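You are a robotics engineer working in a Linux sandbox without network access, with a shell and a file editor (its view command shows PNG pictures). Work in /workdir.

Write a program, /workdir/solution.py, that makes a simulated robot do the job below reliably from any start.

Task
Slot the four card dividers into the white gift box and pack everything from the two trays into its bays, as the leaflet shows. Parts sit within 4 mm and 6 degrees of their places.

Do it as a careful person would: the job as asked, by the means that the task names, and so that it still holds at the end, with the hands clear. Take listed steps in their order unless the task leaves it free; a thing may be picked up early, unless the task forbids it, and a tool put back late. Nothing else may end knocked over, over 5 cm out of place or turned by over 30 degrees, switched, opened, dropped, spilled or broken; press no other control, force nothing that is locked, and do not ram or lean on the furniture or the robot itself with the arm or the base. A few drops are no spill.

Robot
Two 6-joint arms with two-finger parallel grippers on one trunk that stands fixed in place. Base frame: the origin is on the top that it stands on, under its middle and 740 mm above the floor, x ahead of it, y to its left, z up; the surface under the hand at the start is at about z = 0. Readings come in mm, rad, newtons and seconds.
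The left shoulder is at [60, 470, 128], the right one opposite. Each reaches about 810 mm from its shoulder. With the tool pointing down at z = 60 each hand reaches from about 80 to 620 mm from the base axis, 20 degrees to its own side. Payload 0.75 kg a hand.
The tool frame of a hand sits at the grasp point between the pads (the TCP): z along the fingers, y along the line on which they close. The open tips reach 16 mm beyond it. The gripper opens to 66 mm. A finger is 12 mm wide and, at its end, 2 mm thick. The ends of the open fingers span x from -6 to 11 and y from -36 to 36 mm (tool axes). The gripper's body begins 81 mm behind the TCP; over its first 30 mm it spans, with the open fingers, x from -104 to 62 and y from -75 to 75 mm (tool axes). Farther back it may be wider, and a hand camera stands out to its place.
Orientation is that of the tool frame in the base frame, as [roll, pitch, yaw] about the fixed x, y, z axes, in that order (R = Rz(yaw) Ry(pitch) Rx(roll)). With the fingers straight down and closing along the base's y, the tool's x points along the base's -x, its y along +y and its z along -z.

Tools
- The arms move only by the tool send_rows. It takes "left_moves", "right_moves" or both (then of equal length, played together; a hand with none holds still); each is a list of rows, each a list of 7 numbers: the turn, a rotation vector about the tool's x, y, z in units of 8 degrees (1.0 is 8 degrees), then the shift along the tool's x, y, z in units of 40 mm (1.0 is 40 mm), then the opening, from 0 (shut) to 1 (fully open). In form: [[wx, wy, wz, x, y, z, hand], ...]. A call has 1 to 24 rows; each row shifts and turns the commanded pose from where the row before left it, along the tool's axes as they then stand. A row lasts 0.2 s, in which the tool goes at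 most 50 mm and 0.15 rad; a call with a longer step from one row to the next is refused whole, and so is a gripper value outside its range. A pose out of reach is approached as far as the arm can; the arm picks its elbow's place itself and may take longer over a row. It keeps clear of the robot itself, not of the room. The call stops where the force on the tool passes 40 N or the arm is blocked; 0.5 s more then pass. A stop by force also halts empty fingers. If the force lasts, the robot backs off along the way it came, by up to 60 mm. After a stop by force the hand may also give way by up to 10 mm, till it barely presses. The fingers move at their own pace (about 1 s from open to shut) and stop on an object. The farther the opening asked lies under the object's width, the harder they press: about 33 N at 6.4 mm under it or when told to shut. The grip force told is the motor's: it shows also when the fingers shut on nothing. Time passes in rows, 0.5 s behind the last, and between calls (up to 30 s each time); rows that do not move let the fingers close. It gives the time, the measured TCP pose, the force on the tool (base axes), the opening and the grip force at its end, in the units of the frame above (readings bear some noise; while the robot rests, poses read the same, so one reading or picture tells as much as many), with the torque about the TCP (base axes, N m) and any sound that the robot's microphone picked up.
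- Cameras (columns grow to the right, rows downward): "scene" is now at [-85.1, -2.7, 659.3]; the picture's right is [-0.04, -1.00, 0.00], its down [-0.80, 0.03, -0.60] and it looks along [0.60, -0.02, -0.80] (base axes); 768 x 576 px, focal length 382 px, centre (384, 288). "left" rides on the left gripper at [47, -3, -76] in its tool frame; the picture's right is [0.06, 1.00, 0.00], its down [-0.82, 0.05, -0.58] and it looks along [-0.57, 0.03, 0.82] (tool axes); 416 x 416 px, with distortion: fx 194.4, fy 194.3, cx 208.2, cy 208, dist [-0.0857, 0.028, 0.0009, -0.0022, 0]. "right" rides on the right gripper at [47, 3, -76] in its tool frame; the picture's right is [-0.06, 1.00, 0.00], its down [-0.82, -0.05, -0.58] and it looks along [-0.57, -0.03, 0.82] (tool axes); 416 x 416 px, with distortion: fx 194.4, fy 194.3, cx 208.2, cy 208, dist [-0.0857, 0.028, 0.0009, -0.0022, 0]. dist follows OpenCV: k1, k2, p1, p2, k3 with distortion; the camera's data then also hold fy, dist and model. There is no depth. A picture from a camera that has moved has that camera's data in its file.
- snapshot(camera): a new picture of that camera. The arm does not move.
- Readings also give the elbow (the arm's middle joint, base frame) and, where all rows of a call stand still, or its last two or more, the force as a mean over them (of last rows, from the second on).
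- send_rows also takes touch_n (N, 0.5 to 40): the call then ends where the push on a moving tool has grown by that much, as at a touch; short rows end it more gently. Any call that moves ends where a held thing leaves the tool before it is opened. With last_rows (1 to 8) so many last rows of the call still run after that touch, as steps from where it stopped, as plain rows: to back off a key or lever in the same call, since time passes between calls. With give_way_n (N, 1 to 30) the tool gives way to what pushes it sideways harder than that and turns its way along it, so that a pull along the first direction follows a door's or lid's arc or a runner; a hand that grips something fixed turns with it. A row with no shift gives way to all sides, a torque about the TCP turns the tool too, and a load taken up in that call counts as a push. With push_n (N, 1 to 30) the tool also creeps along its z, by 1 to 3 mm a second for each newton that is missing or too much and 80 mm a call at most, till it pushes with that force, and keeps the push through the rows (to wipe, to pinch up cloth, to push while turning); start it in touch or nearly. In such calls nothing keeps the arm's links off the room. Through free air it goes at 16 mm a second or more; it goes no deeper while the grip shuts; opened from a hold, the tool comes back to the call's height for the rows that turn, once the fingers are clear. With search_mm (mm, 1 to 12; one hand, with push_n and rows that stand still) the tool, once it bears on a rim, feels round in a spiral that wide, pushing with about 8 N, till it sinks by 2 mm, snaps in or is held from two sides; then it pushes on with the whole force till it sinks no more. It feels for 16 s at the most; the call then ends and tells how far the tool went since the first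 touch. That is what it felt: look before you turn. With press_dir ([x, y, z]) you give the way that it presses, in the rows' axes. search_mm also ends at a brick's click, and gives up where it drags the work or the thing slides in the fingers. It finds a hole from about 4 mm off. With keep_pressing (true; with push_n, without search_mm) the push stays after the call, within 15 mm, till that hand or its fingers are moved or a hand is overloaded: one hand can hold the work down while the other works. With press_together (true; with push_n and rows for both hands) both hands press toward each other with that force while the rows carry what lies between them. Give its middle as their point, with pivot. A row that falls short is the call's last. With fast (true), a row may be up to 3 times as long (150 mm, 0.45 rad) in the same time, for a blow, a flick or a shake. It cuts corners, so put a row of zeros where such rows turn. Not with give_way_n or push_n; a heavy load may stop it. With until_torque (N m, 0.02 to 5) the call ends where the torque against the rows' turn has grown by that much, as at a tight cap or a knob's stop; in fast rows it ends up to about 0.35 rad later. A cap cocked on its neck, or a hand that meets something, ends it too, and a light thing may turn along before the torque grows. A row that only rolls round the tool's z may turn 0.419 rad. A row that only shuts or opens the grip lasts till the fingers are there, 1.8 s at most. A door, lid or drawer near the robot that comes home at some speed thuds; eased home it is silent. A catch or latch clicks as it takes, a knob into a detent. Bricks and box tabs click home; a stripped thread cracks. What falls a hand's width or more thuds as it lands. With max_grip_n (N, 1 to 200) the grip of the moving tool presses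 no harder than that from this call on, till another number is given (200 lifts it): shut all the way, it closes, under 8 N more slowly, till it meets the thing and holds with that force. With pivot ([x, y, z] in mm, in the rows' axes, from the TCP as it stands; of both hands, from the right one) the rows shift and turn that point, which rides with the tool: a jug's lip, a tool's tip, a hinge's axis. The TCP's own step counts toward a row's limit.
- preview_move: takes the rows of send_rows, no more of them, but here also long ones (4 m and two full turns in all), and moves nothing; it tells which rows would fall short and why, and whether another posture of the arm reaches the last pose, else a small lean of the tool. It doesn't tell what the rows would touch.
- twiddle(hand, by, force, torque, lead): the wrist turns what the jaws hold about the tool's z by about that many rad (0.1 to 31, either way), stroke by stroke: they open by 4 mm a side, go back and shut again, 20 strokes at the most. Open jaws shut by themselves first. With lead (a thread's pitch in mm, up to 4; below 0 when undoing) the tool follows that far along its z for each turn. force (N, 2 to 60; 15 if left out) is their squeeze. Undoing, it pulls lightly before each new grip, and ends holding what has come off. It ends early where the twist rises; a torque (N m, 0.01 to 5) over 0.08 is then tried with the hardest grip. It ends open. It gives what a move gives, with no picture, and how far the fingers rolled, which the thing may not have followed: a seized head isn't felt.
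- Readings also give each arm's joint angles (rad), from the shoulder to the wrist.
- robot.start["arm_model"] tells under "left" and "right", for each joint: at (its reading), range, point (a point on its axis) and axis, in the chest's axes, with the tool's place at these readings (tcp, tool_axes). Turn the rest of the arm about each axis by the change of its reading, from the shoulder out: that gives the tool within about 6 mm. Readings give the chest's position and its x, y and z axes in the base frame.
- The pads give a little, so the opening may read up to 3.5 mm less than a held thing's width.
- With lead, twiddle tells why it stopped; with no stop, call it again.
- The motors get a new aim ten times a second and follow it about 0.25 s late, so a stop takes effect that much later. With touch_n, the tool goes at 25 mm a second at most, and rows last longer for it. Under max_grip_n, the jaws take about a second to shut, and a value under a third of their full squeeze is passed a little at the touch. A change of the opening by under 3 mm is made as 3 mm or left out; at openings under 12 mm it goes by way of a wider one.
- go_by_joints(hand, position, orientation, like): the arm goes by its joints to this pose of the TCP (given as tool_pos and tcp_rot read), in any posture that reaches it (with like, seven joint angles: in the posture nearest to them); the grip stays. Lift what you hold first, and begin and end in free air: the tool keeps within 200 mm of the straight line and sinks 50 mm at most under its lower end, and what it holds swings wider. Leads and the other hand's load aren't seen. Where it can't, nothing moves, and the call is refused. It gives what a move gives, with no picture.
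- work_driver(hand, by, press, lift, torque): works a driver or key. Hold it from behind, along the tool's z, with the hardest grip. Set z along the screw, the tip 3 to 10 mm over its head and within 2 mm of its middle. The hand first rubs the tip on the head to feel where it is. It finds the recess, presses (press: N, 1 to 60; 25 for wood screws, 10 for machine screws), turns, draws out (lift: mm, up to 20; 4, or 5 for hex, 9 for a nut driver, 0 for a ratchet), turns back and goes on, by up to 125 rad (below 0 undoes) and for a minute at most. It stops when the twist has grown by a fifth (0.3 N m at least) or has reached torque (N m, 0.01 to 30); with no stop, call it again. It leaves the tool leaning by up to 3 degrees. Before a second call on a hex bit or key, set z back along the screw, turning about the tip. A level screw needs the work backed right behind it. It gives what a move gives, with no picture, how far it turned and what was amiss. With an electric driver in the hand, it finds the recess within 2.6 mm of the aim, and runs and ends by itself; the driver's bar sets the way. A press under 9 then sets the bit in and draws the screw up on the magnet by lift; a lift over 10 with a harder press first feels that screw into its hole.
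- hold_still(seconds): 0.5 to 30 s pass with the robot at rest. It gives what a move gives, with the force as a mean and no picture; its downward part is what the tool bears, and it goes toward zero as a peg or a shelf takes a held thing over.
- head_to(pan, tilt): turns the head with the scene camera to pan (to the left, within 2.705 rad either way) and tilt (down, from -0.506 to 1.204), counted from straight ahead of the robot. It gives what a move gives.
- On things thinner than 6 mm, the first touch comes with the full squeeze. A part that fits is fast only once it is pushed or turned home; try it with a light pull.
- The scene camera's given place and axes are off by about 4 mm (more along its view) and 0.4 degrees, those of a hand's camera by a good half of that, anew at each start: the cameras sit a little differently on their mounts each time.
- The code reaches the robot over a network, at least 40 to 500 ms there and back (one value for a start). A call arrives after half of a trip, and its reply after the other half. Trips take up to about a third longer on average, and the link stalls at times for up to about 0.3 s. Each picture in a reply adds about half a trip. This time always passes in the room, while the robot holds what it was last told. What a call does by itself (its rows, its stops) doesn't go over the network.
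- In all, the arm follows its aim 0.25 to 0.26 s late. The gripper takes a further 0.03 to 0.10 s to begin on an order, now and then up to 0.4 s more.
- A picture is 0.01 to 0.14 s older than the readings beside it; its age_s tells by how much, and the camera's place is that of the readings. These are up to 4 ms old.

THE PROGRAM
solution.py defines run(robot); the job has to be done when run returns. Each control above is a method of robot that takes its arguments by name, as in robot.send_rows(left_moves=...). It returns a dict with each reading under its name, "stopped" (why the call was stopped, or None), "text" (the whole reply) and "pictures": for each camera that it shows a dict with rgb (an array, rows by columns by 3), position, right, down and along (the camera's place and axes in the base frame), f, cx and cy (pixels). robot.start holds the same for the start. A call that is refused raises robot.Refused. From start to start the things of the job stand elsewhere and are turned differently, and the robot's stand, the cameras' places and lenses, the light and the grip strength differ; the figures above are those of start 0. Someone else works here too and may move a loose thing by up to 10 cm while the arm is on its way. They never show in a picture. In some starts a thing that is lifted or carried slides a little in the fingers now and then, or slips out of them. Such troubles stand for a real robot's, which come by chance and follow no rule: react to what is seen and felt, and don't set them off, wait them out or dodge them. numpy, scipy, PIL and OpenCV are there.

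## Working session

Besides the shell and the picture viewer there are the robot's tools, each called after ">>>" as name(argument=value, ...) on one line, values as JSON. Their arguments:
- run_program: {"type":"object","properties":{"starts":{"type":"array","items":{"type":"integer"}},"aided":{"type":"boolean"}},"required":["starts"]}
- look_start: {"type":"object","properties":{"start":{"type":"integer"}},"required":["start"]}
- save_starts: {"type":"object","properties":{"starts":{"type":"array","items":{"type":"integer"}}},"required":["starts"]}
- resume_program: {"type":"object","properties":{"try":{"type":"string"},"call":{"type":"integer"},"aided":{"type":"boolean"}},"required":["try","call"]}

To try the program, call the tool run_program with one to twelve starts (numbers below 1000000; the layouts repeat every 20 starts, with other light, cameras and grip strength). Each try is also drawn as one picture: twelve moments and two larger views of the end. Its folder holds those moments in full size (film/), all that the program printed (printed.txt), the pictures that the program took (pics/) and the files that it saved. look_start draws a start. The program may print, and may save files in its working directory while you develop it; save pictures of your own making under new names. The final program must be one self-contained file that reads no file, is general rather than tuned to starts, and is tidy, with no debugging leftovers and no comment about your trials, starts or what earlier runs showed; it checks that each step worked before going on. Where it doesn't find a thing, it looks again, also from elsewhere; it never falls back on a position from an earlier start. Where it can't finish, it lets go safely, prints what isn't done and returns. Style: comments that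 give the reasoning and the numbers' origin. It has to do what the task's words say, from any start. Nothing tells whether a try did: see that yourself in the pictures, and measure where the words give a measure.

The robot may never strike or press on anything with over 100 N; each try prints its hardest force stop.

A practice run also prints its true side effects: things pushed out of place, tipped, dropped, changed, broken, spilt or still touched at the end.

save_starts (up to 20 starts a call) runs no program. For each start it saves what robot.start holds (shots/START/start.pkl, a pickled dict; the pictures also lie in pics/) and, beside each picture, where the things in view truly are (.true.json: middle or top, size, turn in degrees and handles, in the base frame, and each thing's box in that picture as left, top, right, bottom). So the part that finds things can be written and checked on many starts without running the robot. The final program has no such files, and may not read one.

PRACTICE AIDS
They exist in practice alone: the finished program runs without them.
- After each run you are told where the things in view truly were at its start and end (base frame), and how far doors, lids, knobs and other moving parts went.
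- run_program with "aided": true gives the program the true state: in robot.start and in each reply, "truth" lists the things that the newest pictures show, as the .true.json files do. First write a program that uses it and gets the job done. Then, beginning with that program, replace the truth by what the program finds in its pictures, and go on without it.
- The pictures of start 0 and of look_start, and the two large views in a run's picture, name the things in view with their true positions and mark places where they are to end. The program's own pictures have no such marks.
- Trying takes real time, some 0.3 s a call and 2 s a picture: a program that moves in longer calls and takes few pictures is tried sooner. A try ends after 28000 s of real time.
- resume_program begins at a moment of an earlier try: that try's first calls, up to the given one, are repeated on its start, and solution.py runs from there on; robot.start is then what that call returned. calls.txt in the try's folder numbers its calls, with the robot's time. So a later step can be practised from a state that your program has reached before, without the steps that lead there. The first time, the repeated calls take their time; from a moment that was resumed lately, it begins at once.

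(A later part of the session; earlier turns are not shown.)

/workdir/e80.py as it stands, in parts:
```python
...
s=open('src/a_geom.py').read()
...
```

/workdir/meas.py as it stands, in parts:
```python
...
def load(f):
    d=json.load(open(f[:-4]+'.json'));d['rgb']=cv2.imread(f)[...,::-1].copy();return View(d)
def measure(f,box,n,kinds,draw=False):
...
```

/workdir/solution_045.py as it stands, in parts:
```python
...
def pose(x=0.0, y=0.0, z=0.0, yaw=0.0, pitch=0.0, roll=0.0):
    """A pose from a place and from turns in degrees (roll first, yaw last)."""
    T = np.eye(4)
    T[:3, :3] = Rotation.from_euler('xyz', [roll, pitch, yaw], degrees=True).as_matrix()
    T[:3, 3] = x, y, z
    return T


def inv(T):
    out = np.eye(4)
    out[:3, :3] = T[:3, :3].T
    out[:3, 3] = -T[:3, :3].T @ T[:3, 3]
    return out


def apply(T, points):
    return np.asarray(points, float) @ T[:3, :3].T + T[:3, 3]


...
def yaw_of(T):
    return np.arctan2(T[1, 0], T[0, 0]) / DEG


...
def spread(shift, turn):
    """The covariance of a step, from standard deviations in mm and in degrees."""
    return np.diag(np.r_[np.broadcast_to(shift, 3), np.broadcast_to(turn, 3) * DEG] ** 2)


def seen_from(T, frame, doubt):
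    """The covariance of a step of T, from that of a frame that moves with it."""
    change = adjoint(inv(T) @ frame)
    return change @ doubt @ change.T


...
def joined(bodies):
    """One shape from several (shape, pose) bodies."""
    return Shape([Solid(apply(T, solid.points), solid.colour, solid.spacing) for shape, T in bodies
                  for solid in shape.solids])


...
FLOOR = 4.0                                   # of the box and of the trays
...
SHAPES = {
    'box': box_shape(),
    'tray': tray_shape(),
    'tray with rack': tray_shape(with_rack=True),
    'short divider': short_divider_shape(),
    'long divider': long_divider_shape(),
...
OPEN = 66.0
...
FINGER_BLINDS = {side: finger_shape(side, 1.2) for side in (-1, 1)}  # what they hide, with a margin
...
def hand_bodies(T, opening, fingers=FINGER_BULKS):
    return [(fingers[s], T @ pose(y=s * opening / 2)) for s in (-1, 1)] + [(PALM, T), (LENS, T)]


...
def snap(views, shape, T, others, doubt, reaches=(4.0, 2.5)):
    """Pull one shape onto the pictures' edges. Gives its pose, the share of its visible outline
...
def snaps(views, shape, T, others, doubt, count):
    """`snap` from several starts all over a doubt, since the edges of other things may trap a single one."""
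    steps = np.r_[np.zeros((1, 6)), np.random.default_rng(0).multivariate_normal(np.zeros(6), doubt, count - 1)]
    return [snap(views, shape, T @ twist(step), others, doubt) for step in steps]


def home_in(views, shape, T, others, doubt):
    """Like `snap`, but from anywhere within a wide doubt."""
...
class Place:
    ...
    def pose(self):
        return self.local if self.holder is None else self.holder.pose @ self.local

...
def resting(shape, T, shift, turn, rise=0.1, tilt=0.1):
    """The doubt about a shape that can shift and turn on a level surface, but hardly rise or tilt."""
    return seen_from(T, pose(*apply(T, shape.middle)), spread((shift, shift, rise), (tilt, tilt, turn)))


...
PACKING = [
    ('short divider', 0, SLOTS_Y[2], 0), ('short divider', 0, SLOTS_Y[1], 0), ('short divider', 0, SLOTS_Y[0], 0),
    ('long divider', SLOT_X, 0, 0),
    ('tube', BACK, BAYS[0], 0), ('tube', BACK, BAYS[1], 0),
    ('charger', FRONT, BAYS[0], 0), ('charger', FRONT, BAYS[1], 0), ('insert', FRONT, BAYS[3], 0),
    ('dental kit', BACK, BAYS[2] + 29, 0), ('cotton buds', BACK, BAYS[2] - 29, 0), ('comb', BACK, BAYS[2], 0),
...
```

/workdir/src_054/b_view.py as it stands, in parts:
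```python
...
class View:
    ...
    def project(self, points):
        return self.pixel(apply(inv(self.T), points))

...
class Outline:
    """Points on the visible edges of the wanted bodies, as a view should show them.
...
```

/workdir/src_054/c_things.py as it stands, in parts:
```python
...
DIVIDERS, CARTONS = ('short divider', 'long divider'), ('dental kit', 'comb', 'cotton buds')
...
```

View /workdir/v/a.png

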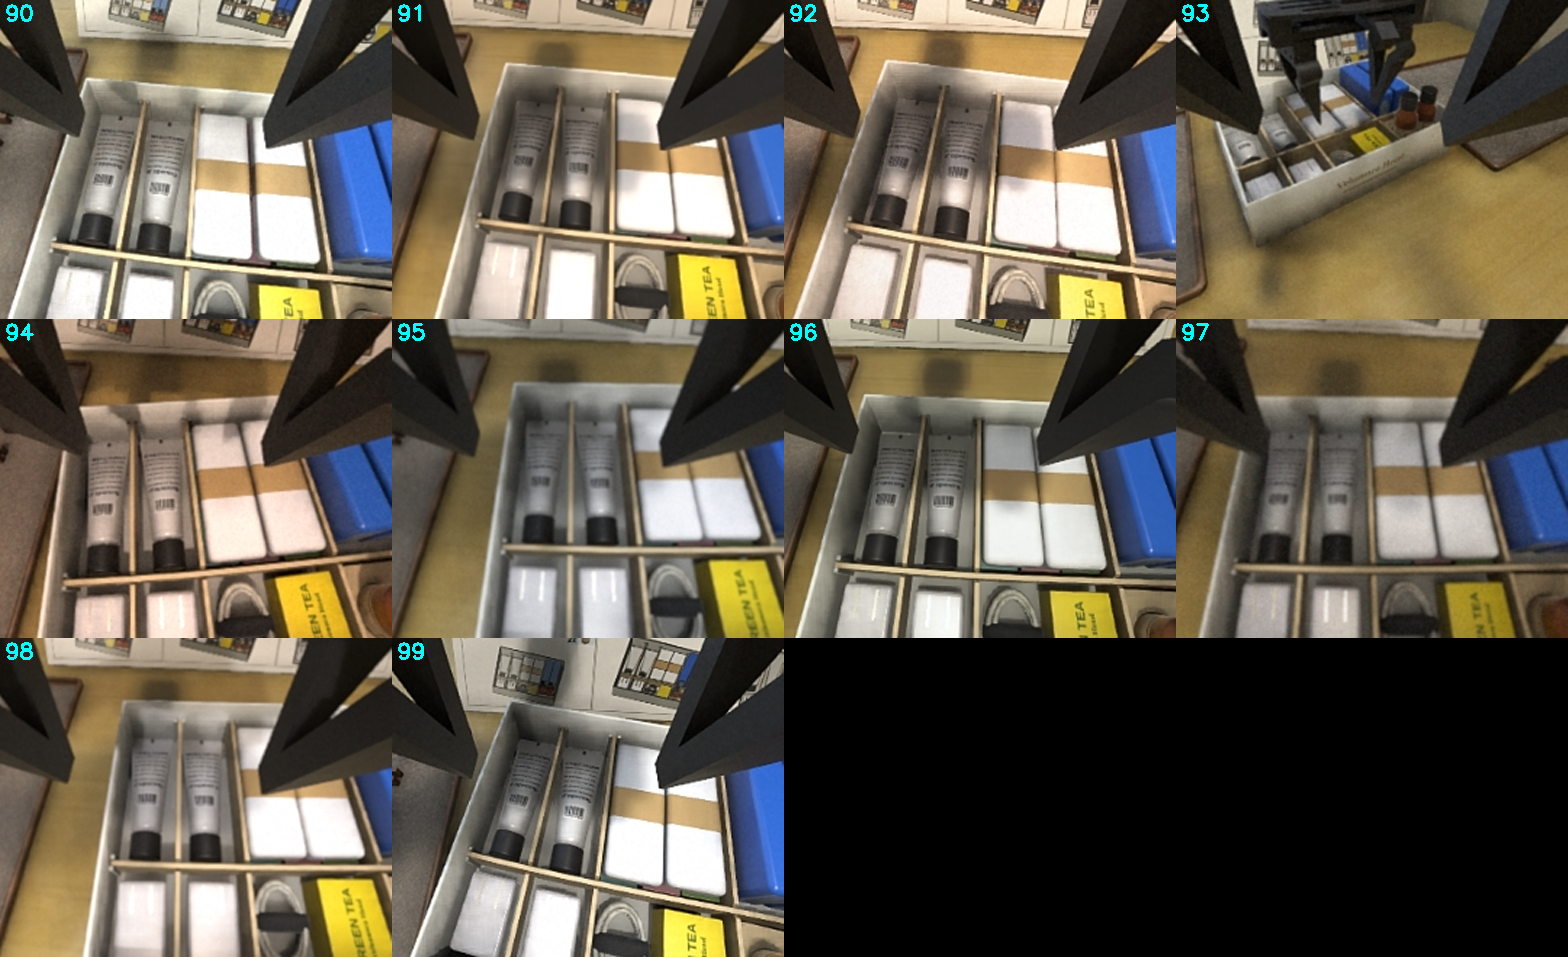

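```bash
cd /workdir; export OMP_NUM_THREADS=1 OPENBLAS_NUM_THREADS=1; cat > lo.py <<'E'
"""lo.py run : the look-over pictures of each try"""
import sys,glob,json,os,numpy as np
from solution_045 import *
def looks(run,start):
    box=[list(map(float,l.split()[1:4])) for l in open('end%s.txt'%run) if l.split()[0]==start][0];B=pose(box[0],box[1],0,box[2]+90);out=[]
    for f in sorted(glob.glob('runs/%s_start%s/pics/*_[lr]*.json'%(run,start)),key=lambda s:int(os.path.basename(s).split('_')[0])):
        if 'true' in f: continue
        d=json.load(open(f));s=1 if 'left' in f else -1
        if 'position' not in d: continue
        p=np.array(d['position']);a=np.array(d['along'])
        out.append((int(os.path.basename(f).split('_')[0]),s,apply(inv(B),p),a))
    return box,out
if __name__=='__main__':
    np.set_printoptions(precision=2,suppress=True)
    box,o=looks(sys.argv[1],sys.argv[2])
    for r in o[-8:]: print(r)
E
python3 lo.py 054 90; ls runs/054_start90/pics | wc -l; for s in 90 91 92 93 94 95 96 97 98 99; do echo $s $(cat runs/054_start$s/printed.txt | head -3); done
```

```text
(1422, 1, array([-71.61, 141.65, 190.  ]), array([-0.03, -0.98, -0.2 ]))
(1423, -1, array([-103.74,  -80.24,  162.4 ]), array([ 0.58, -0.09, -0.81]))
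(1428, 1, array([-71.61, 141.65, 190.  ]), array([-0.03, -0.98, -0.2 ]))
(1429, -1, array([-103.83,  -78.54,  207.5 ]), array([ 0.58, -0.09, -0.81]))
(1432, 1, array([-40.3 ,  39.04, 244.2 ]), array([ 0.62, -0.01, -0.78]))
(1434, 1, array([-137.85,    8.9 ,  243.4 ]), array([ 0.63, -0.01, -0.78]))
(1437, -1, array([-30.55, -51.47, 244.4 ]), array([ 0.54, -0.07, -0.84]))
(1439, -1, array([-124.56,  -25.05,  246.8 ]), array([ 0.55, -0.07, -0.83]))
878
90
91
92
93
94
95
96
97
98
99
```

```bash
cd /workdir; export OMP_NUM_THREADS=1 OPENBLAS_NUM_THREADS=1; cat > lo2.py <<'E'
"""lo2.py run starts : measure cartons (look before the towels) and towels (last look) from pictures"""
import sys,glob,numpy as np
from lo import looks
from meas import measure,CARTONS
run=sys.argv[1]
for start in sys.argv[2:]:
    box,o=looks(run,start);sets=[]
    for i in range(len(o)-3):
        q=o[i:i+4]
        if [r[1] for r in q]==[1,1,-1,-1] and all(abs(r[2][2]-245)<15 for r in q) and abs(q[0][2][0]-q[1][2][0]-94)<15: sets.append([r[0] for r in q])
    print(start,sets,'last pic',o[-1][0],flush=True)
    for (pics,n,kinds) in ((sets[-2],14,CARTONS),(sets[-1],20,('towel',))):
        for pic in (pics[1],pics[3]) if n==20 else (pics[0],pics[3]):
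            f=glob.glob('runs/%s_start%s/pics/%03d_*.png'%(run,start,pic))[0]
            m,res,_=measure(f,box,n,kinds)
            print('  ',pic,'box %.2f'%m,' | '.join('%s %s %.1f° %.2f/%d'%(r[0][:6],*r[1:]) for r in res),flush=True)
E
sed -n 8,24p src/k_job.py; (python3 lo2.py 054 90 91 92 93 94 > m1.txt 2>&1 & python3 lo2.py 054 95 96 97 98 99 > m2.txt 2>&1; wait); cat m1.txt m2.txt
```

```text
# The leaflet's steps in their order, with the places in the box. Within a step, what stands by a wall goes first.
PACKING = [
    ('short divider', 0, SLOTS_Y[2], 0), ('short divider', 0, SLOTS_Y[1], 0), ('short divider', 0, SLOTS_Y[0], 0),
    ('long divider', SLOT_X, 0, 0),
    ('tube', BACK, BAYS[0], 0), ('tube', BACK, BAYS[1], 0),
    ('charger', FRONT, BAYS[0], 0), ('charger', FRONT, BAYS[1], 0), ('insert', FRONT, BAYS[3], 0),
    ('dental kit', BACK, BAYS[2] + 29, 0), ('cotton buds', BACK, BAYS[2] - 29, 0), ('comb', BACK, BAYS[2], 0),
    ('cable', FRONT, BAYS[2] + 21.25, 0), ('tea', FRONT, BAYS[2] - 21.25, 0),
    ('towel', BACK, BAYS[2] + 21, 17), ('towel', BACK, BAYS[2] - 21, 17),
    ('battery', BACK, BAYS[3] - 16, 0), ('battery', BACK, BAYS[3] + 16, 0),
    ('bottle', FRONT, BAYS[3] + HOLES[0], 0), ('bottle', FRONT, BAYS[3] + HOLES[1], 0),
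]
# The pictures place a thing to within 1 mm, so these aims are tighter than the task's 4 mm.
# What rolls, drags other things along, or would have to be taken out again for a correction, need only be fair.
GOOD, FAIR = 2.0, 2.7


90 [[1081, 1083, 1087, 1089], [1432, 1434, 1437, 1439]] last pic 1439
   1081 box 0.76 dental [-0.   0.4] -0.3° 0.88/112 | cotton [-1.8 -1.3] 0.3° 0.97/90 | comb [0.2 0.5] 0.1° 0.74/111
   1089 box 0.67 dental [-0.2  2.4] -0.0° 0.80/41 | cotton [ 0.6 -0.7] 0.2° 0.76/71 | comb [-3.3  0.6] -0.4° 0.84/66
   1434 box 0.84 towel [-0.4  3.2] 0.2° 0.95/83 | towel [ 1. -0.] 0.5° 0.69/113
   1439 box 0.65 towel [-0.9  2.2] 0.4° 0.74/120 | towel [ 0.8 -0.5] 0.2° 0.92/124
91 [[1079, 1081, 1084, 1086], [1426, 1428, 1431, 1433]] last pic 1433
   1079 box 0.80 dental [ 1.  -0.9] -0.8° 0.87/77 | cotton [-0.9 -0.5] -0.2° 0.99/68 | comb [ 1.6 -0.7] -0.2° 0.77/95
   1086 box 0.79 dental [0.8 1.5] -0.0° 0.96/66 | cotton [0.4 0.2] 0.0° 0.80/69 | comb [-2.4  0.1] -1.2° 0.78/65
   1428 box 0.81 towel [-0.5  0.6] 0.1° 0.87/120 | towel [0.7 0.3] 0.7° 0.95/76
   1433 box 0.82 towel [-0.3  0.3] -0.6° 0.81/105 | towel [ 0.9 -0. ] -0.3° 0.92/124
92 [[1067, 1069, 1073, 1075], [1422, 1424, 1427, 1429]] last pic 1429
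   1067 box 0.76 dental [ 0.8 -0.9] -0.6° 0.85/110 | cotton [ 0.9 -1.2] 0.2° 0.97/94 | comb [ 2.3 -0.1] -0.3° 0.65/105
   1075 box 0.77 dental [4.2 1. ] 0.1° 0.96/58 | cotton [ 0.7 -0.9] -0.1° 0.86/70 | comb [ 5.6 -0.1] -0.4° 0.87/60
   1424 box 0.76 towel [ 0.1 -0.4] 0.1° 0.93/87 | towel [1.3 0.4] -0.2° 0.95/74
   1429 box 0.80 towel [-0.1 -0.3] 0.0° 0.94/84 | towel [1.2 0.3] -0.2° 0.92/86
93 [[1108, 1110, 1113, 1115], [1493, 1495, 1498, 1500]] last pic 1530
   1108 box 0.79 dental [ 0.8 -0.2] -0.2° 0.92/69 | cotton [-2.1 -1.5] 0.4° 0.99/51 | comb [ 0.5 -0.5] 0.0° 0.72/104
   1115 box 0.77 dental [0.3 0.4] 0.5° 0.79/72 | cotton [-0.3 -1.6] -0.2° 0.82/65 | comb [-5.8  0.1] 0.3° 0.85/66
   1495 box 0.76 towel [ 1. -0.] 0.5° 0.88/115 | towel [-0.2 -1.5] 0.9° 0.89/97
   1500 box 0.79 towel [0.7 0. ] 0.2° 0.93/125 | towel [-0.6 -3. ] -0.2° 0.84/81
94 [[1143, 1145, 1148, 1150], [1521, 1523, 1526, 1528]] last pic 1528
   1143 box 0.72 dental [ 7.2 -0.1] 0.4° 0.96/57 | cotton [ 6.7 -0.9] -0.2° 0.94/83 | comb [ 0.6 -0.3] -0.5° 0.77/122
   1150 box 0.68 dental [0.9 0.3] 0.6° 0.89/71 | cotton [ 1.1 -1.1] -0.8° 0.53/63 | comb [-0.1  0.5] -0.1° 0.88/68
   1523 box 0.73 towel [-0.3 -0.1] 0.1° 0.65/122 | towel [ 0.4 -0.9] -0.2° 0.70/96
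   1528 box 0.71 towel [-0.  -0.2] -0.3° 0.88/120 | towel [ 0.8 -0.3] 1.2° 0.45/102
95 [[1071, 1073, 1076, 1078], [1489, 1491, 1494, 1496]] last pic 1496
   1071 box 0.75 dental [1.4 0.6] 0.4° 0.89/53 | cotton [-0.9 -0.2] 0.1° 0.93/74 | comb [ 1.5 -0.5] -0.2° 0.83/77
   1078 box 0.76 dental [0.3 2.4] -0.1° 0.96/40 | cotton [ 0.7 -0.1] 0.5° 0.77/68 | comb [-2.1  0.4] 0.4° 0.86/67
   1491 box 0.67 towel [ 0.1 -1.6] 0.1° 0.83/79 | towel [ 1.2 -0.1] 0.2° 0.97/60
   1496 box 0.80 towel [ 0.4 -0.5] 0.1° 0.93/85 | towel [1.3 0.3] -0.1° 0.67/85
96 [[1033, 1035, 1038, 1041], [1377, 1379, 1382, 1384]] last pic 1384
   1033 box 0.84 dental [ 0.5 -1. ] 0.2° 0.57/120 | cotton [ 1.  -0.4] -0.2° 0.96/84 | comb [ 0.7 -1.3] -0.2° 0.78/109
   1041 box 0.78 dental [0.6 0.5] 0.1° 0.97/68 | cotton [ 1.  -0.6] 0.2° 0.93/67 | comb [-0.2 -0.4] 0.1° 0.83/65
   1379 box 0.84 towel [ 0.8 -0.3] 0.3° 0.93/83 | towel [0.3 0.4] -0.1° 0.93/82
   1384 box 0.80 towel [ 0.7 -0.5] -0.3° 0.97/82 | towel [0.2 0.3] -0.3° 0.95/83
97 [[1021, 1023, 1026, 1028], [1366, 1368, 1371, 1373]] last pic 1373
   1021 box 0.71 dental [ 0.5 -0.4] 0.9° 0.83/94 | cotton [ 1.9 -1.2] -0.0° 0.79/87 | comb [ 0.7 -0.5] 0.7° 0.72/119
   1028 box 0.79 dental [0.7 0.6] -0.1° 0.92/71 | cotton [-0.3 -1.1] 0.2° 0.84/65 | comb [-0.3  1. ] 0.6° 0.85/66
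   1368 box 0.54 towel [-0.1  0.5] 0.3° 0.63/121 | towel [0.5 0.1] 0.6° 0.88/88
   1373 box 0.80 towel [0.4 0.2] 0.4° 0.91/127 | towel [ 0.3 -0.8] -0.3° 0.81/118
98 [[1059, 1061, 1064, 1066], [1406, 1408, 1411, 1413]] last pic 1413
   1059 box 0.77 dental [-0.8 -0.6] 0.4° 0.93/38 | cotton [-2.6  0.7] 0.1° 0.97/60 | comb [-1.2 -0.9] -0.3° 0.89/61
   1066 box 0.81 dental [0.1 0.8] -0.1° 0.95/71 | cotton [-0.1  1. ] 0.1° 0.91/69 | comb [-1.3 -0.5] 0.6° 0.85/66
   1408 box 0.71 towel [0.7 2.2] 0.3° 0.94/80 | towel [0.8 1.5] -0.3° 0.94/61
   1413 box 0.84 towel [0.7 0.7] -0.1° 0.96/84 | towel [0.7 2.1] -0.0° 0.53/83
99 [[1069, 1071, 1074, 1077], [1433, 1435, 1438, 1440]] last pic 1440
   1069 box 0.75 dental [0.3 1.4] 0.2° 0.55/69 | cotton [-3.  -1.2] 0.5° 0.98/79 | comb [ 1.6 -0.4] 0.0° 0.69/104
   1077 box 0.78 dental [4.3 2. ] 0.2° 0.97/30 | cotton [ 0.3 -0.8] 0.1° 0.87/71 | comb [4.1 0. ] 0.1° 0.97/61
   1435 box 0.89 towel [-0.1  0.5] 0.2° 0.95/122 | towel [1.2 0.2] -0.8° 0.88/84
   1440 box 0.78 towel [-0.4 -0. ] -0.0° 0.81/108 | towel [ 1.4 -0.6] 0.1° 0.90/126
```

```bash
cd /workdir; export OMP_NUM_THREADS=1 OPENBLAS_NUM_THREADS=1; sed -n 1,128p src/e_find.py | grep -n "^def \|^class " ; grep -n "^def \|^class \|    def " src/b_view.py; sed -n '/^def snap(/,/^def home_in/p' solution.py | head -90; cat t111.py
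```

```text
6:def likeness(seen, colour, tolerance=0.2):
16:def agreement(view, outline, fit, number):
23:def search(view, shape, T, half, turns, cell, count):
65:def hunt(views, outlines, bodies, frame, doubt):
87:def sights(views, bodies, spacing):
94:def snap(views, shape, T, others, doubt, reaches=(4.0, 2.5)):
116:def snaps(views, shape, T, others, doubt, count):
122:def home_in(views, shape, T, others, doubt):
6:class View:
9:    def __init__(self, picture):
23:    def pixel(self, points):
36:    def project(self, points):
39:    def sees(self, uv, margin=3):
43:def sample(image, uv):
51:def telling_change(changes):
64:class Outline:
71:    def __init__(self, view, bodies, wanted, spacing=3.0):
108:    def keep(self, which):
113:    def points(self, bodies):
117:    def motion(self, view, bodies):
130:    def seen(self, view):
134:    def find_edges(self, view, reach):
156:def settle(design, places, worth, information, offset, widths):
def snap(views, shape, T, others, doubt, reaches=(4.0, 2.5)):
    """Pull one shape onto the pictures' edges. Gives its pose, the share of its visible outline
    that is there (and in the right colour), and the number of points on that outline."""
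    first, information = T, np.linalg.inv(doubt)
    for reach in reaches:
        bodies = [(shape, T)] + others
        views, outlines = sights(views, bodies, 2.0)
        if not views:
            return T, 0.0, 0
        design = np.vstack([outline.motion(view, bodies)[0] for view, outline in zip(views, outlines)])
        places, worth = np.hstack([outline.find_edges(view, reach) for view, outline in zip(views, outlines)])
        step, _, fit = settle(design, places, worth, information, step_of(inv(T) @ first),
                              np.maximum(0.7, reach * np.array([0.5, 0.35, 0.25])))
        T = T @ twist(step)
    matches, counts = [], [len(outline.uv) for outline in outlines]
    for view, outline, part in zip(views, outlines, np.split(fit, np.cumsum(counts))):
        outline.motion(view, [(shape, T)] + others)
        matches.append(agreement(view, outline, part, 0))
    # A close view has many more points than a far one, but must not outvote it.
    return T, np.average(matches, weights=np.minimum(counts, 150)), len(fit)


def snaps(views, shape, T, others, doubt, count):
    """`snap` from several starts all over a doubt, since the edges of other things may trap a single one."""
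    steps = np.r_[np.zeros((1, 6)), np.random.default_rng(0).multivariate_normal(np.zeros(6), doubt, count - 1)]
    return [snap(views, shape, T @ twist(step), others, doubt) for step in steps]


def home_in(views, shape, T, others, doubt):
import sys,glob,re,numpy as np,collections
np.set_printoptions(precision=1,suppress=True,linewidth=200)
TG={'denta':[(33.25,17.75)],'comb':[(33.25,-11.25)],'cotto':[(33.25,-40.25)],'towel':[(33.25,9.75),(33.25,-32.25)]}
E=collections.defaultdict(list)
for run in sorted(glob.glob('runs/%s_start*'%sys.argv[1])):
    last={};big=[]
    for l in open(run+'/log.txt'):
        m=re.match(r'\[(\d+).*ALL (\w+) (\S+) TRUE \[(.*?)\].* est \[(.*?)\]',l)
        if m:
            t,e=(np.array(m[k].split(),float) for k in (4,5))
            if np.linalg.norm(t-e)>15: continue
            E[m[2]].append(e-t);q=min(TG[m[2]],key=lambda q:abs(q[1]-t[1]));last[m[2],q[1]]=t[:2]-q
            if np.abs(e-t)[:2].max()>1.6: big.append('%s %s %s %s'%(m[1],m[2],m[3],(e-t)[:2]))
    print(run[5:],' '.join('%s%s'%(k[0],v) for k,v in last.items()),'\n   est err:',big)
for k,v in E.items(): print(k,len(v),np.mean(v,0),np.std(v,0))
```

```bash
cd /workdir; export OMP_NUM_THREADS=1 OPENBLAS_NUM_THREADS=1; ls runs/053_start933 | head; ls runs/053_start933/pics | tail -5; cat > lo3.py <<'E'
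"""lo3.py run starts : cartons and towels from all four look-over pictures together"""
import sys,glob,json,cv2,numpy as np
from lo import looks
from meas import load
from solution_045 import *
np.set_printoptions(precision=1,suppress=True,linewidth=200)
def in_box(f,box,parts):
    v=load(f);v.tint=np.zeros(3);B=pose(box[0],box[1],0,box[2]+90);whole=joined(parts)
    s=1 if 'right' in f else -1;mount=pose(47,3*s,-76)
    mount[:3,:3]=Rotation.from_matrix(np.array([[-0.06*s,1,0],[-0.82,-0.05*s,-0.58],[-0.57,-0.03*s,0.82]]).T).as_matrix()
    tool=v.T@inv(mount);v.blinds=hand_bodies(tool,OPEN,FINGER_BLINDS);best=None
    for sd in ((5,2),(8,3.5),(10,5)):
        T=B
        for k in (1,0.3): T,m,p=home_in([v],whole,T,[],seen_from(T,tool,spread(sd[0]*k,sd[1]*k)))
        if best is None or m>best[1]: best=T,m,p
    v.T=inv(best[0])@v.T;v.mnt=mount;v.blinds=hand_bodies(v.T@inv(mount),OPEN,FINGER_BLINDS);v.m=best[1]
    return v
def joint(fs,box,n,kinds):
    parts=[(SHAPES['box'],pose())]+[(SHAPES[k],pose(x,y,FLOOR+min(z,17))) for k,x,y,z in PACKING[:n]]
    vs=[in_box(f,box,parts) for f in fs];loc=[X for _,X in parts];out={};frame=joined(parts[:5])
    for it in range(3):
        for v in vs:
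            T,v.m,p=snap([v],frame,pose(),[(s_,X) for (s_,_),X in zip(parts[5:],loc[5:])],seen_from(pose(),v.T,spread(2,0.7)),(3,2.5))
            v.T=inv(T)@v.T;v.blinds=hand_bodies(v.T@inv(v.mnt),OPEN,FINGER_BLINDS)
        for i in range(5,n+1):
            if PACKING[i-1][0] not in kinds: continue
            sh=parts[i][0];others=[(parts[j][0],loc[j]) for j in range(n+1) if j!=i]
            X,mm,pp=max(snaps(vs,sh,loc[i],others,resting(sh,loc[i],1.5,0.8,0.05,0.05),5),key=lambda r:r[1])
            if pp>20 and mm>0.4: loc[i]=X
            out[i]=(mm,pp)
    return vs,[(parts[j][0],loc[j]) for j in range(n+1)],[(PACKING[i-1][0],(loc[i]-parts[i][1])[:2,3],yaw_of(loc[i]),*out[i]) for i in out]
def sets_of(run,start):
    box,o=looks(run,start);sets=[]
    for i in range(len(o)-3):
        q=o[i:i+4]
        if [r[1] for r in q]==[1,1,-1,-1] and all(abs(r[2][2]-245)<15 for r in q) and abs(q[0][2][0]-q[1][2][0]-94)<15: sets.append([r[0] for r in q])
    return box,sets
if __name__=='__main__':
  run=sys.argv[1]
  for start in sys.argv[2:]:
    box,sets=sets_of(run,start)
    for (pics,n,kinds) in ((sets[-2],14,CARTONS),(sets[-1],20,('towel',))):
        fs=[glob.glob('runs/%s_start%s/pics/%03d_*.png'%(run,start,pic))[0] for pic in pics]
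        vs,_,res=joint(fs,box,n,kinds)
        print(start,pics[0],'box',' '.join('%.2f'%v.m for v in vs),' | '.join('%s %s %.1f° %.2f/%d'%(r[0][:6],*r[1:]) for r in res),flush=True)
E
python3 - <<'E'
import glob,pickle,numpy as np
with open('end053.txt','w') as o:
  for run in sorted(glob.glob('runs/053_start*')):
    f=sorted(glob.glob(run+'/look*.npz'))[-1];d=pickle.loads(np.load(f)['d'].tobytes());tr=d['truth'];tr=tr['things'] if isinstance(tr,dict) else tr
    b=[t for t in tr if t['name']=='white gift box'][0];print(run.split('start')[1],*b['centre'][:2],b['yaw'],file=o)
E
cat end053.txt; time (python3 lo3.py 053 933 934 935 936 > m1.txt 2>&1 & python3 lo3.py 053 937 938 940 941 > m2.txt 2>&1; wait); cat m1.txt m2.txt
```

```text
calls.txt
cp00.pkl
cp01.pkl
cp02.pkl
cp03.pkl
cp04.pkl
cp05.pkl
cp06.pkl
cp07.pkl
cp08.pkl
989_right.png
993_right.json
993_right.png
999_left.json
999_left.png
933 337.0 -52.0 -86.0
934 328.0 -41.0 -82.0
935 311.0 -83.0 -88.0
936 315.0 -42.0 -90.0
937 286.0 -50.0 -87.0
938 333.0 -77.0 -88.0
940 370.0 -15.0 -78.0
941 341.0 -48.0 -92.0
933 1101 box 0.78 0.77 0.81 0.81 dental [0.9 0.3] -0.2° 0.81/315 | cotton [-0.2 -0.6] 0.3° 0.83/335 | comb [ 1.1 -0. ] -0.3° 0.76/361
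933 1466 box 0.76 0.79 0.84 0.85 towel [0.9 0.9] -0.0° 0.85/503 | towel [-0.3  0.3] -0.1° 0.85/474
934 1077 box 0.64 0.49 0.80 0.74 dental [1.  0.4] 0.6° 0.58/315 | cotton [-1.8 -0.7] 0.2° 0.60/317 | comb [0.3 0.1] 0.1° 0.65/374
934 1439 box 0.66 0.58 0.79 0.79 towel [0.7 0.8] 0.4° 0.71/554 | towel [1.2 0.3] 0.0° 0.72/477
935 1084 box 0.70 0.58 0.77 0.65 dental [0.6 1.4] 0.1° 0.75/263 | cotton [ 0.4 -0.6] 0.3° 0.78/310 | comb [0.2 0.7] 0.0° 0.68/332
935 1442 box 0.76 0.58 0.79 0.68 towel [ 0.1 -0.5] -0.1° 0.72/498 | towel [-0.2 -1.8] -0.1° 0.76/434
936 1163 box 0.70 0.75 0.71 0.70 dental [0.6 1.6] -0.0° 0.69/315 | cotton [0.7 0. ] -0.0° 0.77/344 | comb [0.5 0.3] -0.3° 0.65/371
936 1553 box 0.72 0.79 0.74 0.73 towel [-0.1  1.1] -0.0° 0.80/572 | towel [-0.3  0.1] -0.2° 0.82/537
937 1101 box 0.78 0.66 0.84 0.72 dental [-0.1  1. ] -0.0° 0.65/323 | cotton [-0.7 -0.3] 0.2° 0.67/348 | comb [-0.7 -0.6] 0.2° 0.63/379
937 1519 box 0.77 0.69 0.85 0.68 towel [-0.3 -0.3] 0.0° 0.73/607 | towel [-0.4 -1.4] 0.2° 0.77/527
938 1204 box 0.72 0.72 0.78 0.76 dental [0.2 1.3] 0.1° 0.80/257 | cotton [ 0.7 -1.1] 0.7° 0.75/293 | comb [0.7 0.4] -0.4° 0.68/325
938 1690 box 0.77 0.74 0.82 0.79 towel [ 0.4 -0.2] 0.1° 0.79/477 | towel [ 0.4 -0.9] 0.0° 0.85/437
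940 1083 box 0.75 0.71 0.77 0.73 dental [-0.9  1.2] -0.1° 0.74/319 | cotton [ 0.3 -1.2] 0.4° 0.75/350 | comb [-0.1  0.3] -0.4° 0.76/382
940 1441 box 0.76 0.73 0.77 0.76 towel [0.8 2.7] 0.2° 0.76/549 | towel [-0.4  0.1] 0.2° 0.79/512
941 1140 box 0.75 0.74 0.63 0.63 dental [0.7 1.6] -0.4° 0.76/283 | cotton [ 0.7 -0.4] -0.1° 0.72/337 | comb [ 0.7 -0.6] 0.3° 0.71/357
941 1507 box 0.77 0.78 0.69 0.65 towel [-0.2  1.9] -0.5° 0.73/508 | towel [-0.1 -0. ] 0.2° 0.79/508
real	2m20.053s
user	4m5.672s
sys	0m24.726s
```

```bash
cd /workdir; export OMP_NUM_THREADS=1 OPENBLAS_NUM_THREADS=1; (python3 lo3.py 054 90 91 92 93 94 > m1.txt 2>&1 & python3 lo3.py 054 95 96 97 98 99 > m2.txt 2>&1; wait); cat m1.txt m2.txt; sed -n 100,106p runs/054_start93/calls.txt | cut -c1-260; for s in 90 91 92 93 94 95 96 97 98 99; do echo $s $(grep -c -i -E "stopp|left the|thud" runs/054_start$s/calls.txt) $(grep -c head_to runs/054_start$s/calls.txt); done; cat c4p.py pm.py
```

```text
90 1081 box 0.74 0.81 0.68 0.66 dental [0.1 1.3] -0.2° 0.72/317 | cotton [ 0.4 -1.3] 0.6° 0.76/316 | comb [0.2 1. ] 0.2° 0.75/370
90 1432 box 0.74 0.82 0.69 0.65 towel [-0.6  2.6] 0.1° 0.71/532 | towel [ 0.7 -0.4] 0.1° 0.76/594
91 1079 box 0.79 0.80 0.78 0.79 dental [0.8 0.8] 0.0° 0.77/312 | cotton [-0.5 -0.4] -0.3° 0.77/333 | comb [ 1.3 -0.1] -0.7° 0.74/353
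91 1426 box 0.79 0.80 0.80 0.83 towel [-0.5  0.7] 0.1° 0.80/463 | towel [0.7 0.1] -0.2° 0.89/479
92 1067 box 0.76 0.80 0.79 0.76 dental [0.8 0.3] -0.1° 0.83/317 | cotton [ 0.7 -1.1] 0.3° 0.83/326 | comb [2.2 0.4] -0.6° 0.67/364
92 1422 box 0.78 0.80 0.78 0.79 towel [-0.   0.1] -0.3° 0.80/494 | towel [1.2 0.3] -0.2° 0.86/474
93 1108 box 0.79 0.77 0.80 0.77 dental [0.5 0.6] -0.3° 0.77/313 | cotton [-2.1 -1.2] 0.3° 0.79/297 | comb [0.3 0.2] -0.1° 0.73/364
93 1493 box 0.77 0.77 0.84 0.78 towel [0.6 0. ] 0.3° 0.81/564 | towel [-0.6 -2.3] 0.1° 0.79/493
94 1143 box 0.71 0.71 0.66 0.67 dental [7.1 0.3] 0.1° 0.77/291 | cotton [-1.8 -0.3] 0.3° 0.61/355 | comb [0.4 0.4] -0.1° 0.74/379
94 1521 box 0.68 0.69 0.74 0.70 towel [-0.2 -0.3] 0.2° 0.69/602 | towel [ 0.7 -1.2] 0.2° 0.70/505
95 1071 box 0.74 0.65 0.78 0.75 dental [1.  1.6] 0.1° 0.83/264 | cotton [-0.1 -0.1] 0.1° 0.70/317 | comb [1.  0.3] 0.5° 0.74/332
95 1489 box 0.76 0.64 0.79 0.80 towel [0.4 0.1] 0.4° 0.75/433 | towel [ 1.2 -0.3] -0.1° 0.78/440
96 1033 box 0.84 0.81 0.76 0.75 dental [ 0.6 -0.3] -0.1° 0.79/361 | cotton [ 0.9 -0. ] -0.1° 0.83/335 | comb [ 0.7 -0.8] -0.3° 0.75/364
96 1377 box 0.79 0.81 0.79 0.77 towel [0.8 0.1] 0.3° 0.79/500 | towel [0.2 0. ] -0.2° 0.86/478
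97 1021 box 0.67 0.57 0.80 0.78 dental [0.5 0.2] 0.2° 0.74/317 | cotton [-2. -1.] -0.0° 0.73/315 | comb [0.3 0.5] 0.0° 0.71/379
97 1366 box 0.70 0.54 0.83 0.78 towel [0.3 0.1] 0.3° 0.73/594 | towel [ 0.4 -0.8] 0.1° 0.83/500
98 1059 box 0.74 0.66 0.78 0.79 dental [-0.2  0.4] 0.1° 0.80/266 | cotton [-0.3  0.7] 0.6° 0.76/306 | comb [-0.4 -0.5] -0.0° 0.77/327
98 1406 box 0.75 0.70 0.79 0.82 towel [0.5 1.2] 0.4° 0.82/366 | towel [0.6 1.3] -0.3° 0.78/433
99 1069 box 0.75 0.85 0.76 0.77 dental [0.2 1.7] 0.0° 0.74/326 | cotton [ 0.6 -1.1] 0.8° 0.83/339 | comb [1.4 0. ] 0.1° 0.75/367
99 1433 box 0.77 0.86 0.76 0.80 towel [-0.3  0.6] 0.1° 0.84/522 | towel [ 1.3 -0.4] 0.1° 0.85/510
100 199.4 s snapshot
101 199.9 s snapshot
102 204.6 s send_rows
103 209.2 s send_rows
104 209.5 s snapshot
105 214.5 s send_rows
106 214.8 s snapshot
90 0 0
91 0 0
92 0 0
93 0 0
94 0 0
95 0 0
96 0 0
97 0 0
98 0 0
99 0 0
import glob,os,sys
run='runs/%s_start%s'%tuple(sys.argv[1:3])
calls=[l.split() for l in open(run+'/calls.txt')]
sn=[int(c[0]) for c in calls if c[-1]=='snapshot']
pics=[p for p in sorted(int(os.path.basename(f).split('_')[0]) for f in glob.glob(run+'/pics/*.png')) if p>0]
print([(p,s) for p,s in zip(pics,sn) if str(p) in sys.argv[3:]])
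"""pm.py run start side first last step [scale] : montage of a try's pictures"""
import sys,glob,cv2,numpy as np,os
run='runs/%s_start%s'%tuple(sys.argv[1:3]);side=sys.argv[3];a,b,st=map(int,sys.argv[4:7]);sc=float(sys.argv[7]) if sys.argv[7:] else 0.55
num=lambda s:int(os.path.basename(s).split('_')[0])
fs=[f for f in sorted(glob.glob(run+'/pics/*_%s.png'%side),key=num) if a<=num(f)<=b][::st]
ims=[]
for f in fs:
    im=cv2.imread(f)[::-1,::-1];im=cv2.resize(im,None,fx=sc,fy=sc,interpolation=cv2.INTER_AREA if sc<1 else cv2.INTER_CUBIC)
    cv2.putText(im,str(num(f)),(5,20),0,0.6,(255,255,0),2);ims.append(im)
n=max(1,int(1620//ims[0].shape[1]))
while len(ims)%n: ims.append(ims[0]*0)
cv2.imwrite('v/a.png',np.vstack([np.hstack(ims[i:i+n]) for i in range(0,len(ims),n)]));print(len(fs))
```

```bash
cd /workdir; export OMP_NUM_THREADS=1 OPENBLAS_NUM_THREADS=1; rm -f v/a.png; cat > lo4.py <<'E'
import sys,glob,cv2,numpy as np
from lo3 import *
run,start=sys.argv[1:3];box,sets=sets_of(run,start);pics=sets[-2]
fs=[glob.glob('runs/%s_start%s/pics/%03d_*.png'%(run,start,pic))[0] for pic in pics]
vs,bodies,res=joint(fs,box,14,())
ims=[]
for v in vs:
    K=4;g=(255*(v.rgb[...,::-1]/255.)**0.6).astype(np.uint8);im=cv2.resize(g,None,fx=K,fy=K,interpolation=cv2.INTER_CUBIC)
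    o=Outline(v,bodies+v.blinds,[10,11,12],3)
    for u in o.uv: cv2.circle(im,tuple(int(c) for c in (u+0.5)*K),1,(0,0,255),-1)
    c=((v.project(apply(pose(),(30,-11,20)))+0.5)*K).astype(int);c=np.clip(c,290,416*K-290)
    ims.append(im[c[1]-290:c[1]+290,c[0]-200:c[0]+200][::-1,::-1])
cv2.imwrite('v/a.png',np.hstack(ims))
for i in (10,11,12):
  sh,X=bodies[i];others=bodies[:i]+bodies[i+1:]
  for dx in (-3,-1.5,0,1.5,3):
    T,m,p=snap(vs,sh,X@pose(dx),others,resting(sh,X,1.0,0.8,0.05,0.05),(2.5,2));print(PACKING[i-1][0],dx,(T-X)[:2,3],round(m,2),p)
E
python3 lo4.py 054 94
```

```text
dental kit -3 [-3.4  0.3] 0.63 285
dental kit -1.5 [-1.2  0.4] 0.53 322
dental kit 0 [1.1 0.3] 0.69 315
dental kit 1.5 [1.1 0.3] 0.69 314
dental kit 3 [1.2 0.3] 0.69 314
cotton buds -3 [-1.9 -0.4] 0.61 346
cotton buds -1.5 [-1.8 -0.4] 0.61 355
cotton buds 0 [ 0.3 -0.3] 0.58 353
cotton buds 1.5 [ 0.4 -0.3] 0.59 353
cotton buds 3 [ 0.4 -0.4] 0.59 349
comb -3 [0.3 0.2] 0.7 379
comb -1.5 [0.2 0.2] 0.68 380
comb 0 [0.4 0.2] 0.7 379
comb 1.5 [0.4 0.2] 0.7 379
comb 3 [0.5 0.2] 0.7 380
```

View /workdir/v/a.png

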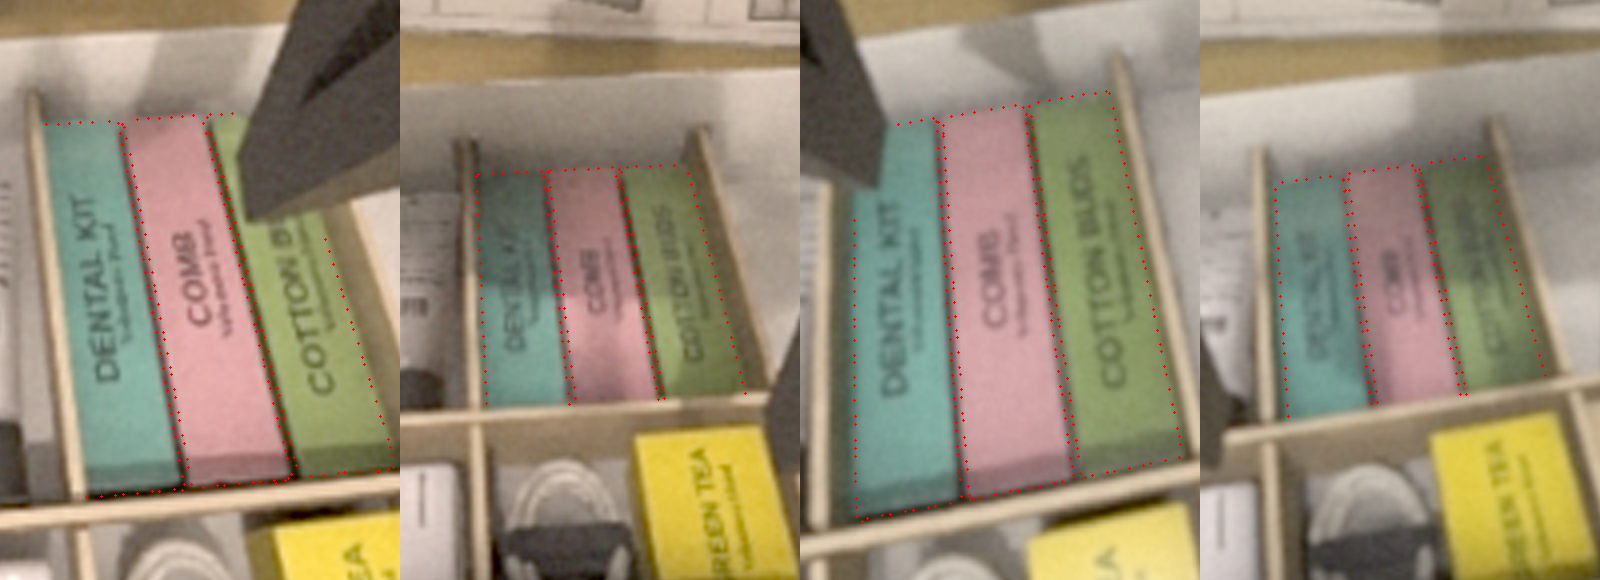

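```bash
cd /workdir; export OMP_NUM_THREADS=1 OPENBLAS_NUM_THREADS=1; for s in 90 91 92 93 94 95 96 97 98 99; do echo $s $(ls runs/054_start$s/pics/*_scene.png | wc -l): $(ls runs/054_start$s/pics/*_scene.png | xargs -n1 basename | cut -d_ -f1 | sort -n | tr '\n' ' '); done; ls runs/054_start93/pics | grep png | sort -n | tail -12 | tr '\n' ' '; sed -n '/^def review/,/^# ---/p' solution.py | head -60
```

```text
90 31: 000 006 044 045 127 211 277 349 379 422 451 494 538 581 611 678 684 692 764 891 934 964 1033 1091 1133 1173 1201 1245 1273 1315 1372
91 28: 000 006 044 045 128 212 283 358 437 502 577 620 663 693 753 822 919 963 992 1036 1089 1127 1167 1196 1239 1267 1311 1372
92 31: 000 006 044 045 123 202 277 347 421 449 493 500 508 551 595 639 667 728 797 898 943 971 1020 1077 1119 1160 1186 1234 1261 1305 1365
93 31: 000 006 044 045 129 201 277 351 421 449 494 501 509 551 594 636 669 729 840 943 986 1015 1065 1118 1194 1234 1261 1304 1332 1375 1433
94 29: 000 006 044 045 127 217 280 359 443 471 516 589 633 675 704 764 833 958 1031 1058 1101 1152 1221 1261 1289 1333 1361 1404 1467
95 28: 000 006 044 045 116 190 267 337 401 475 526 568 623 654 720 764 888 956 984 1028 1081 1122 1163 1191 1235 1262 1311 1435
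96 28: 000 006 044 045 117 183 249 313 385 479 523 565 608 637 696 763 863 907 935 991 1043 1082 1122 1151 1195 1223 1266 1324
97 28: 000 006 044 045 117 187 250 314 397 439 485 526 568 598 659 734 831 875 902 950 1030 1071 1111 1139 1181 1208 1250 1308
98 30: 000 007 046 047 120 192 256 322 396 439 482 524 566 596 656 737 836 842 850 918 946 990 1068 1108 1147 1175 1219 1247 1293 1349
99 30: 000 006 044 045 119 188 250 328 405 433 481 509 553 595 636 666 736 784 908 955 982 1025 1079 1120 1179 1207 1253 1281 1323 1379
1483_left.png 1484_right.png 1489_left.png 1490_right.png 1493_left.png 1495_left.png 1498_right.png 1500_right.png 1503_left.png 1504_right.png 1529_left.png 1530_right.png def review(rig):
    """Check what is believed against the scene camera, and seek what has moved or is lost."""
    world, picture = rig.world, rig.overview()
    view = world.look(picture, None)
    for thing in world.known():
        # What is in the box is mostly hidden from here, so a poor match says little about it.
        exposed = thing is world.box or not (thing.rides_on(world.box) or thing.holder in rig.arms)
        loose = thing.kind not in FURNITURE
        T = seek(world, view, thing, 120) if exposed and world.support(thing, 10) < (0.35 if loose else 0.55) else None
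        if T is not None:
            world.stand(thing, T, resting(thing.shape, T, 3, 2))
            thing.lost = loose  # only a close look tells whether it has tipped or turned over
            view = world.look(picture, None)
    for thing in world.things:
        if thing.lost:
            recover(rig, thing, view)


# ----------------------------------------------------------------------------
```

```bash
cd /workdir; export OMP_NUM_THREADS=1 OPENBLAS_NUM_THREADS=1; rm -f v/a.png; python3 - <<'E'
import cv2,numpy as np
rows=[]
for s,ps in ((90,(678,684)),(92,(493,500)),(93,(494,501)),(98,(836,842))):
    ims=[]
    for p in ps:
        im=cv2.imread('runs/054_start%d/pics/%03d_scene.png'%(s,p))[220:480];cv2.putText(im,'%d/%d'%(s,p),(5,20),0,0.7,(255,255,0),2);ims.append(im)
    rows.append(np.hstack(ims))
cv2.imwrite('v/a.png',np.vstack(rows))
E
python3 - <<'E'
from lo3 import *
box,sets=sets_of('054','93')
vs,_,res=joint(['runs/054_start93/pics/1529_left.png','runs/054_start93/pics/1530_right.png'],box,20,('towel',))
print([round(v.m,2) for v in vs],res)
E
```

```text
[np.float64(0.66), np.float64(0.72)] [('towel', array([0.5, 0. ]), np.float64(0.15727277597026873), np.float64(0.8068545218011919), 204), ('towel', array([-0.5, -1.6]), np.float64(0.2701534622012888), np.float64(0.8467750375217059), 182)]
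```

View /workdir/v/a.png

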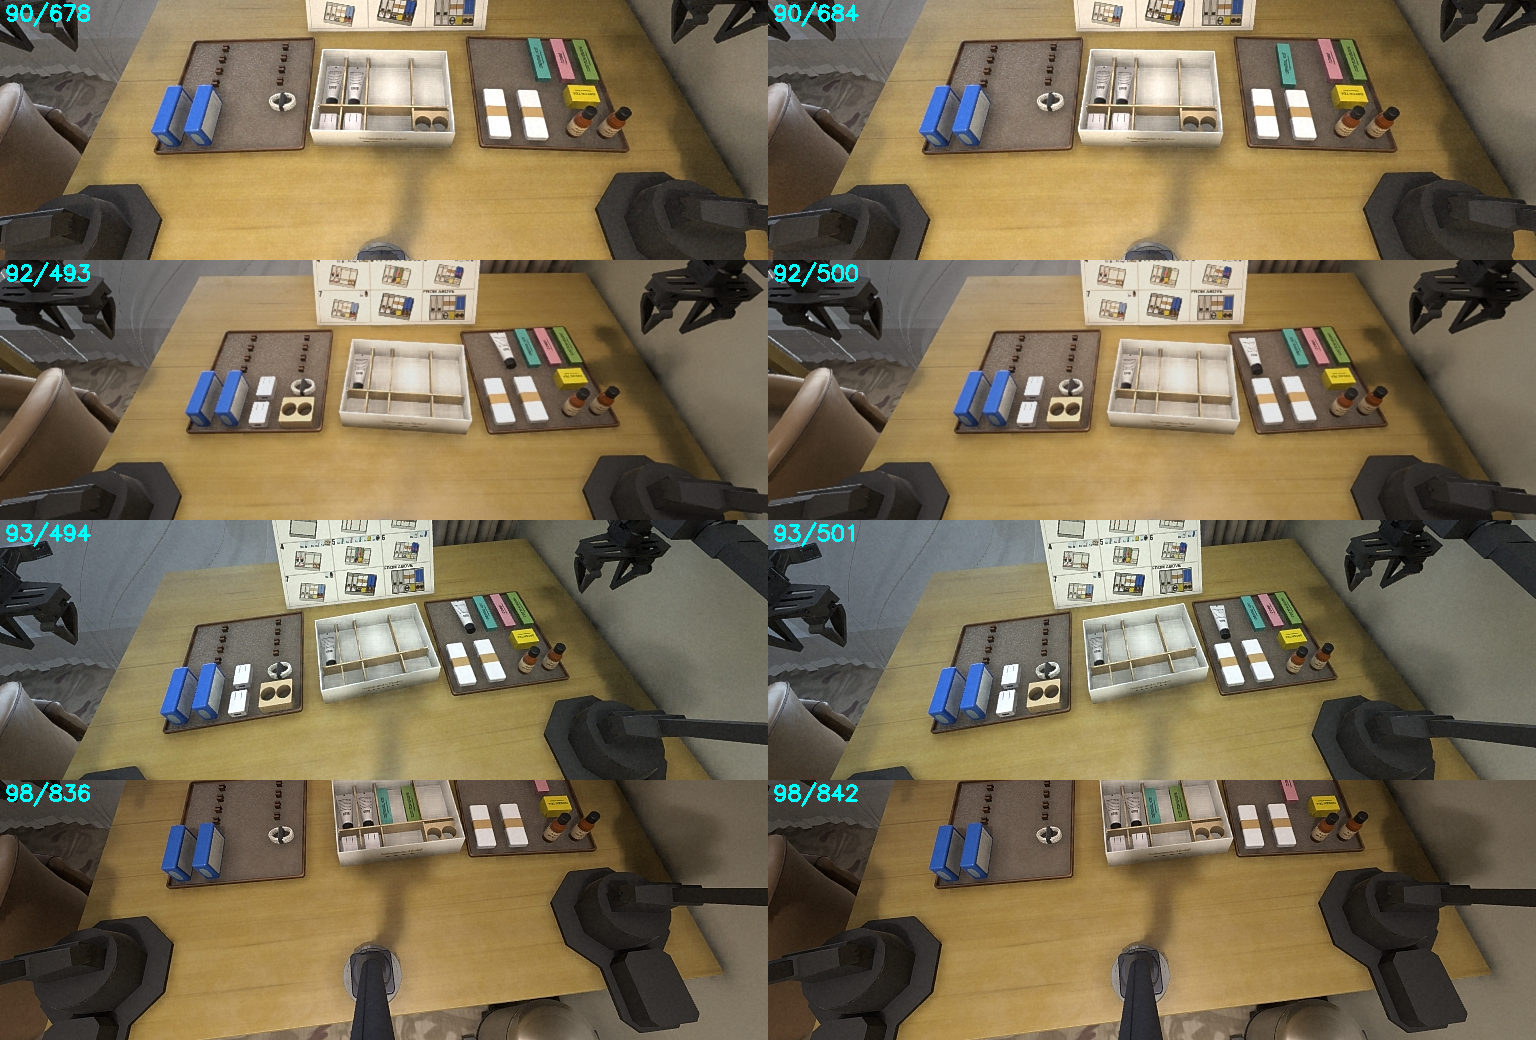

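```bash
cd /workdir; rm -f v/a.png; python3 - <<'E'
import cv2,numpy as np,json
rows=[]
for s,ps in ((97,(117,187,250,314,397,439)),(91,(128,212,283,358,437,502)),(99,(250,328,405,433,481,509)),(94,(217,280,359,443,471,516))):
    ims=[]
    for p in ps:
        f='runs/054_start%d/pics/%03d_scene'%(s,p);d=json.load(open(f+'.json'));q=np.array([300,-20,0])-d['position']
        u,v=(int(c+d['f']*np.dot(q,d[k])/np.dot(q,d['along'])) for c,k in ((d['cx'],'right'),(d['cy'],'down')))
        im=cv2.imread(f+'.png')[v-90:v+130,u-250:u+250].copy();cv2.putText(im,'%d/%d'%(s,p),(5,20),0,0.7,(255,255,0),2);ims.append(im)
    rows+= [np.hstack(ims[:3]),np.hstack(ims[3:])]
cv2.imwrite('v/a.png',np.vstack(rows))
E
```

```text
(no output)
```

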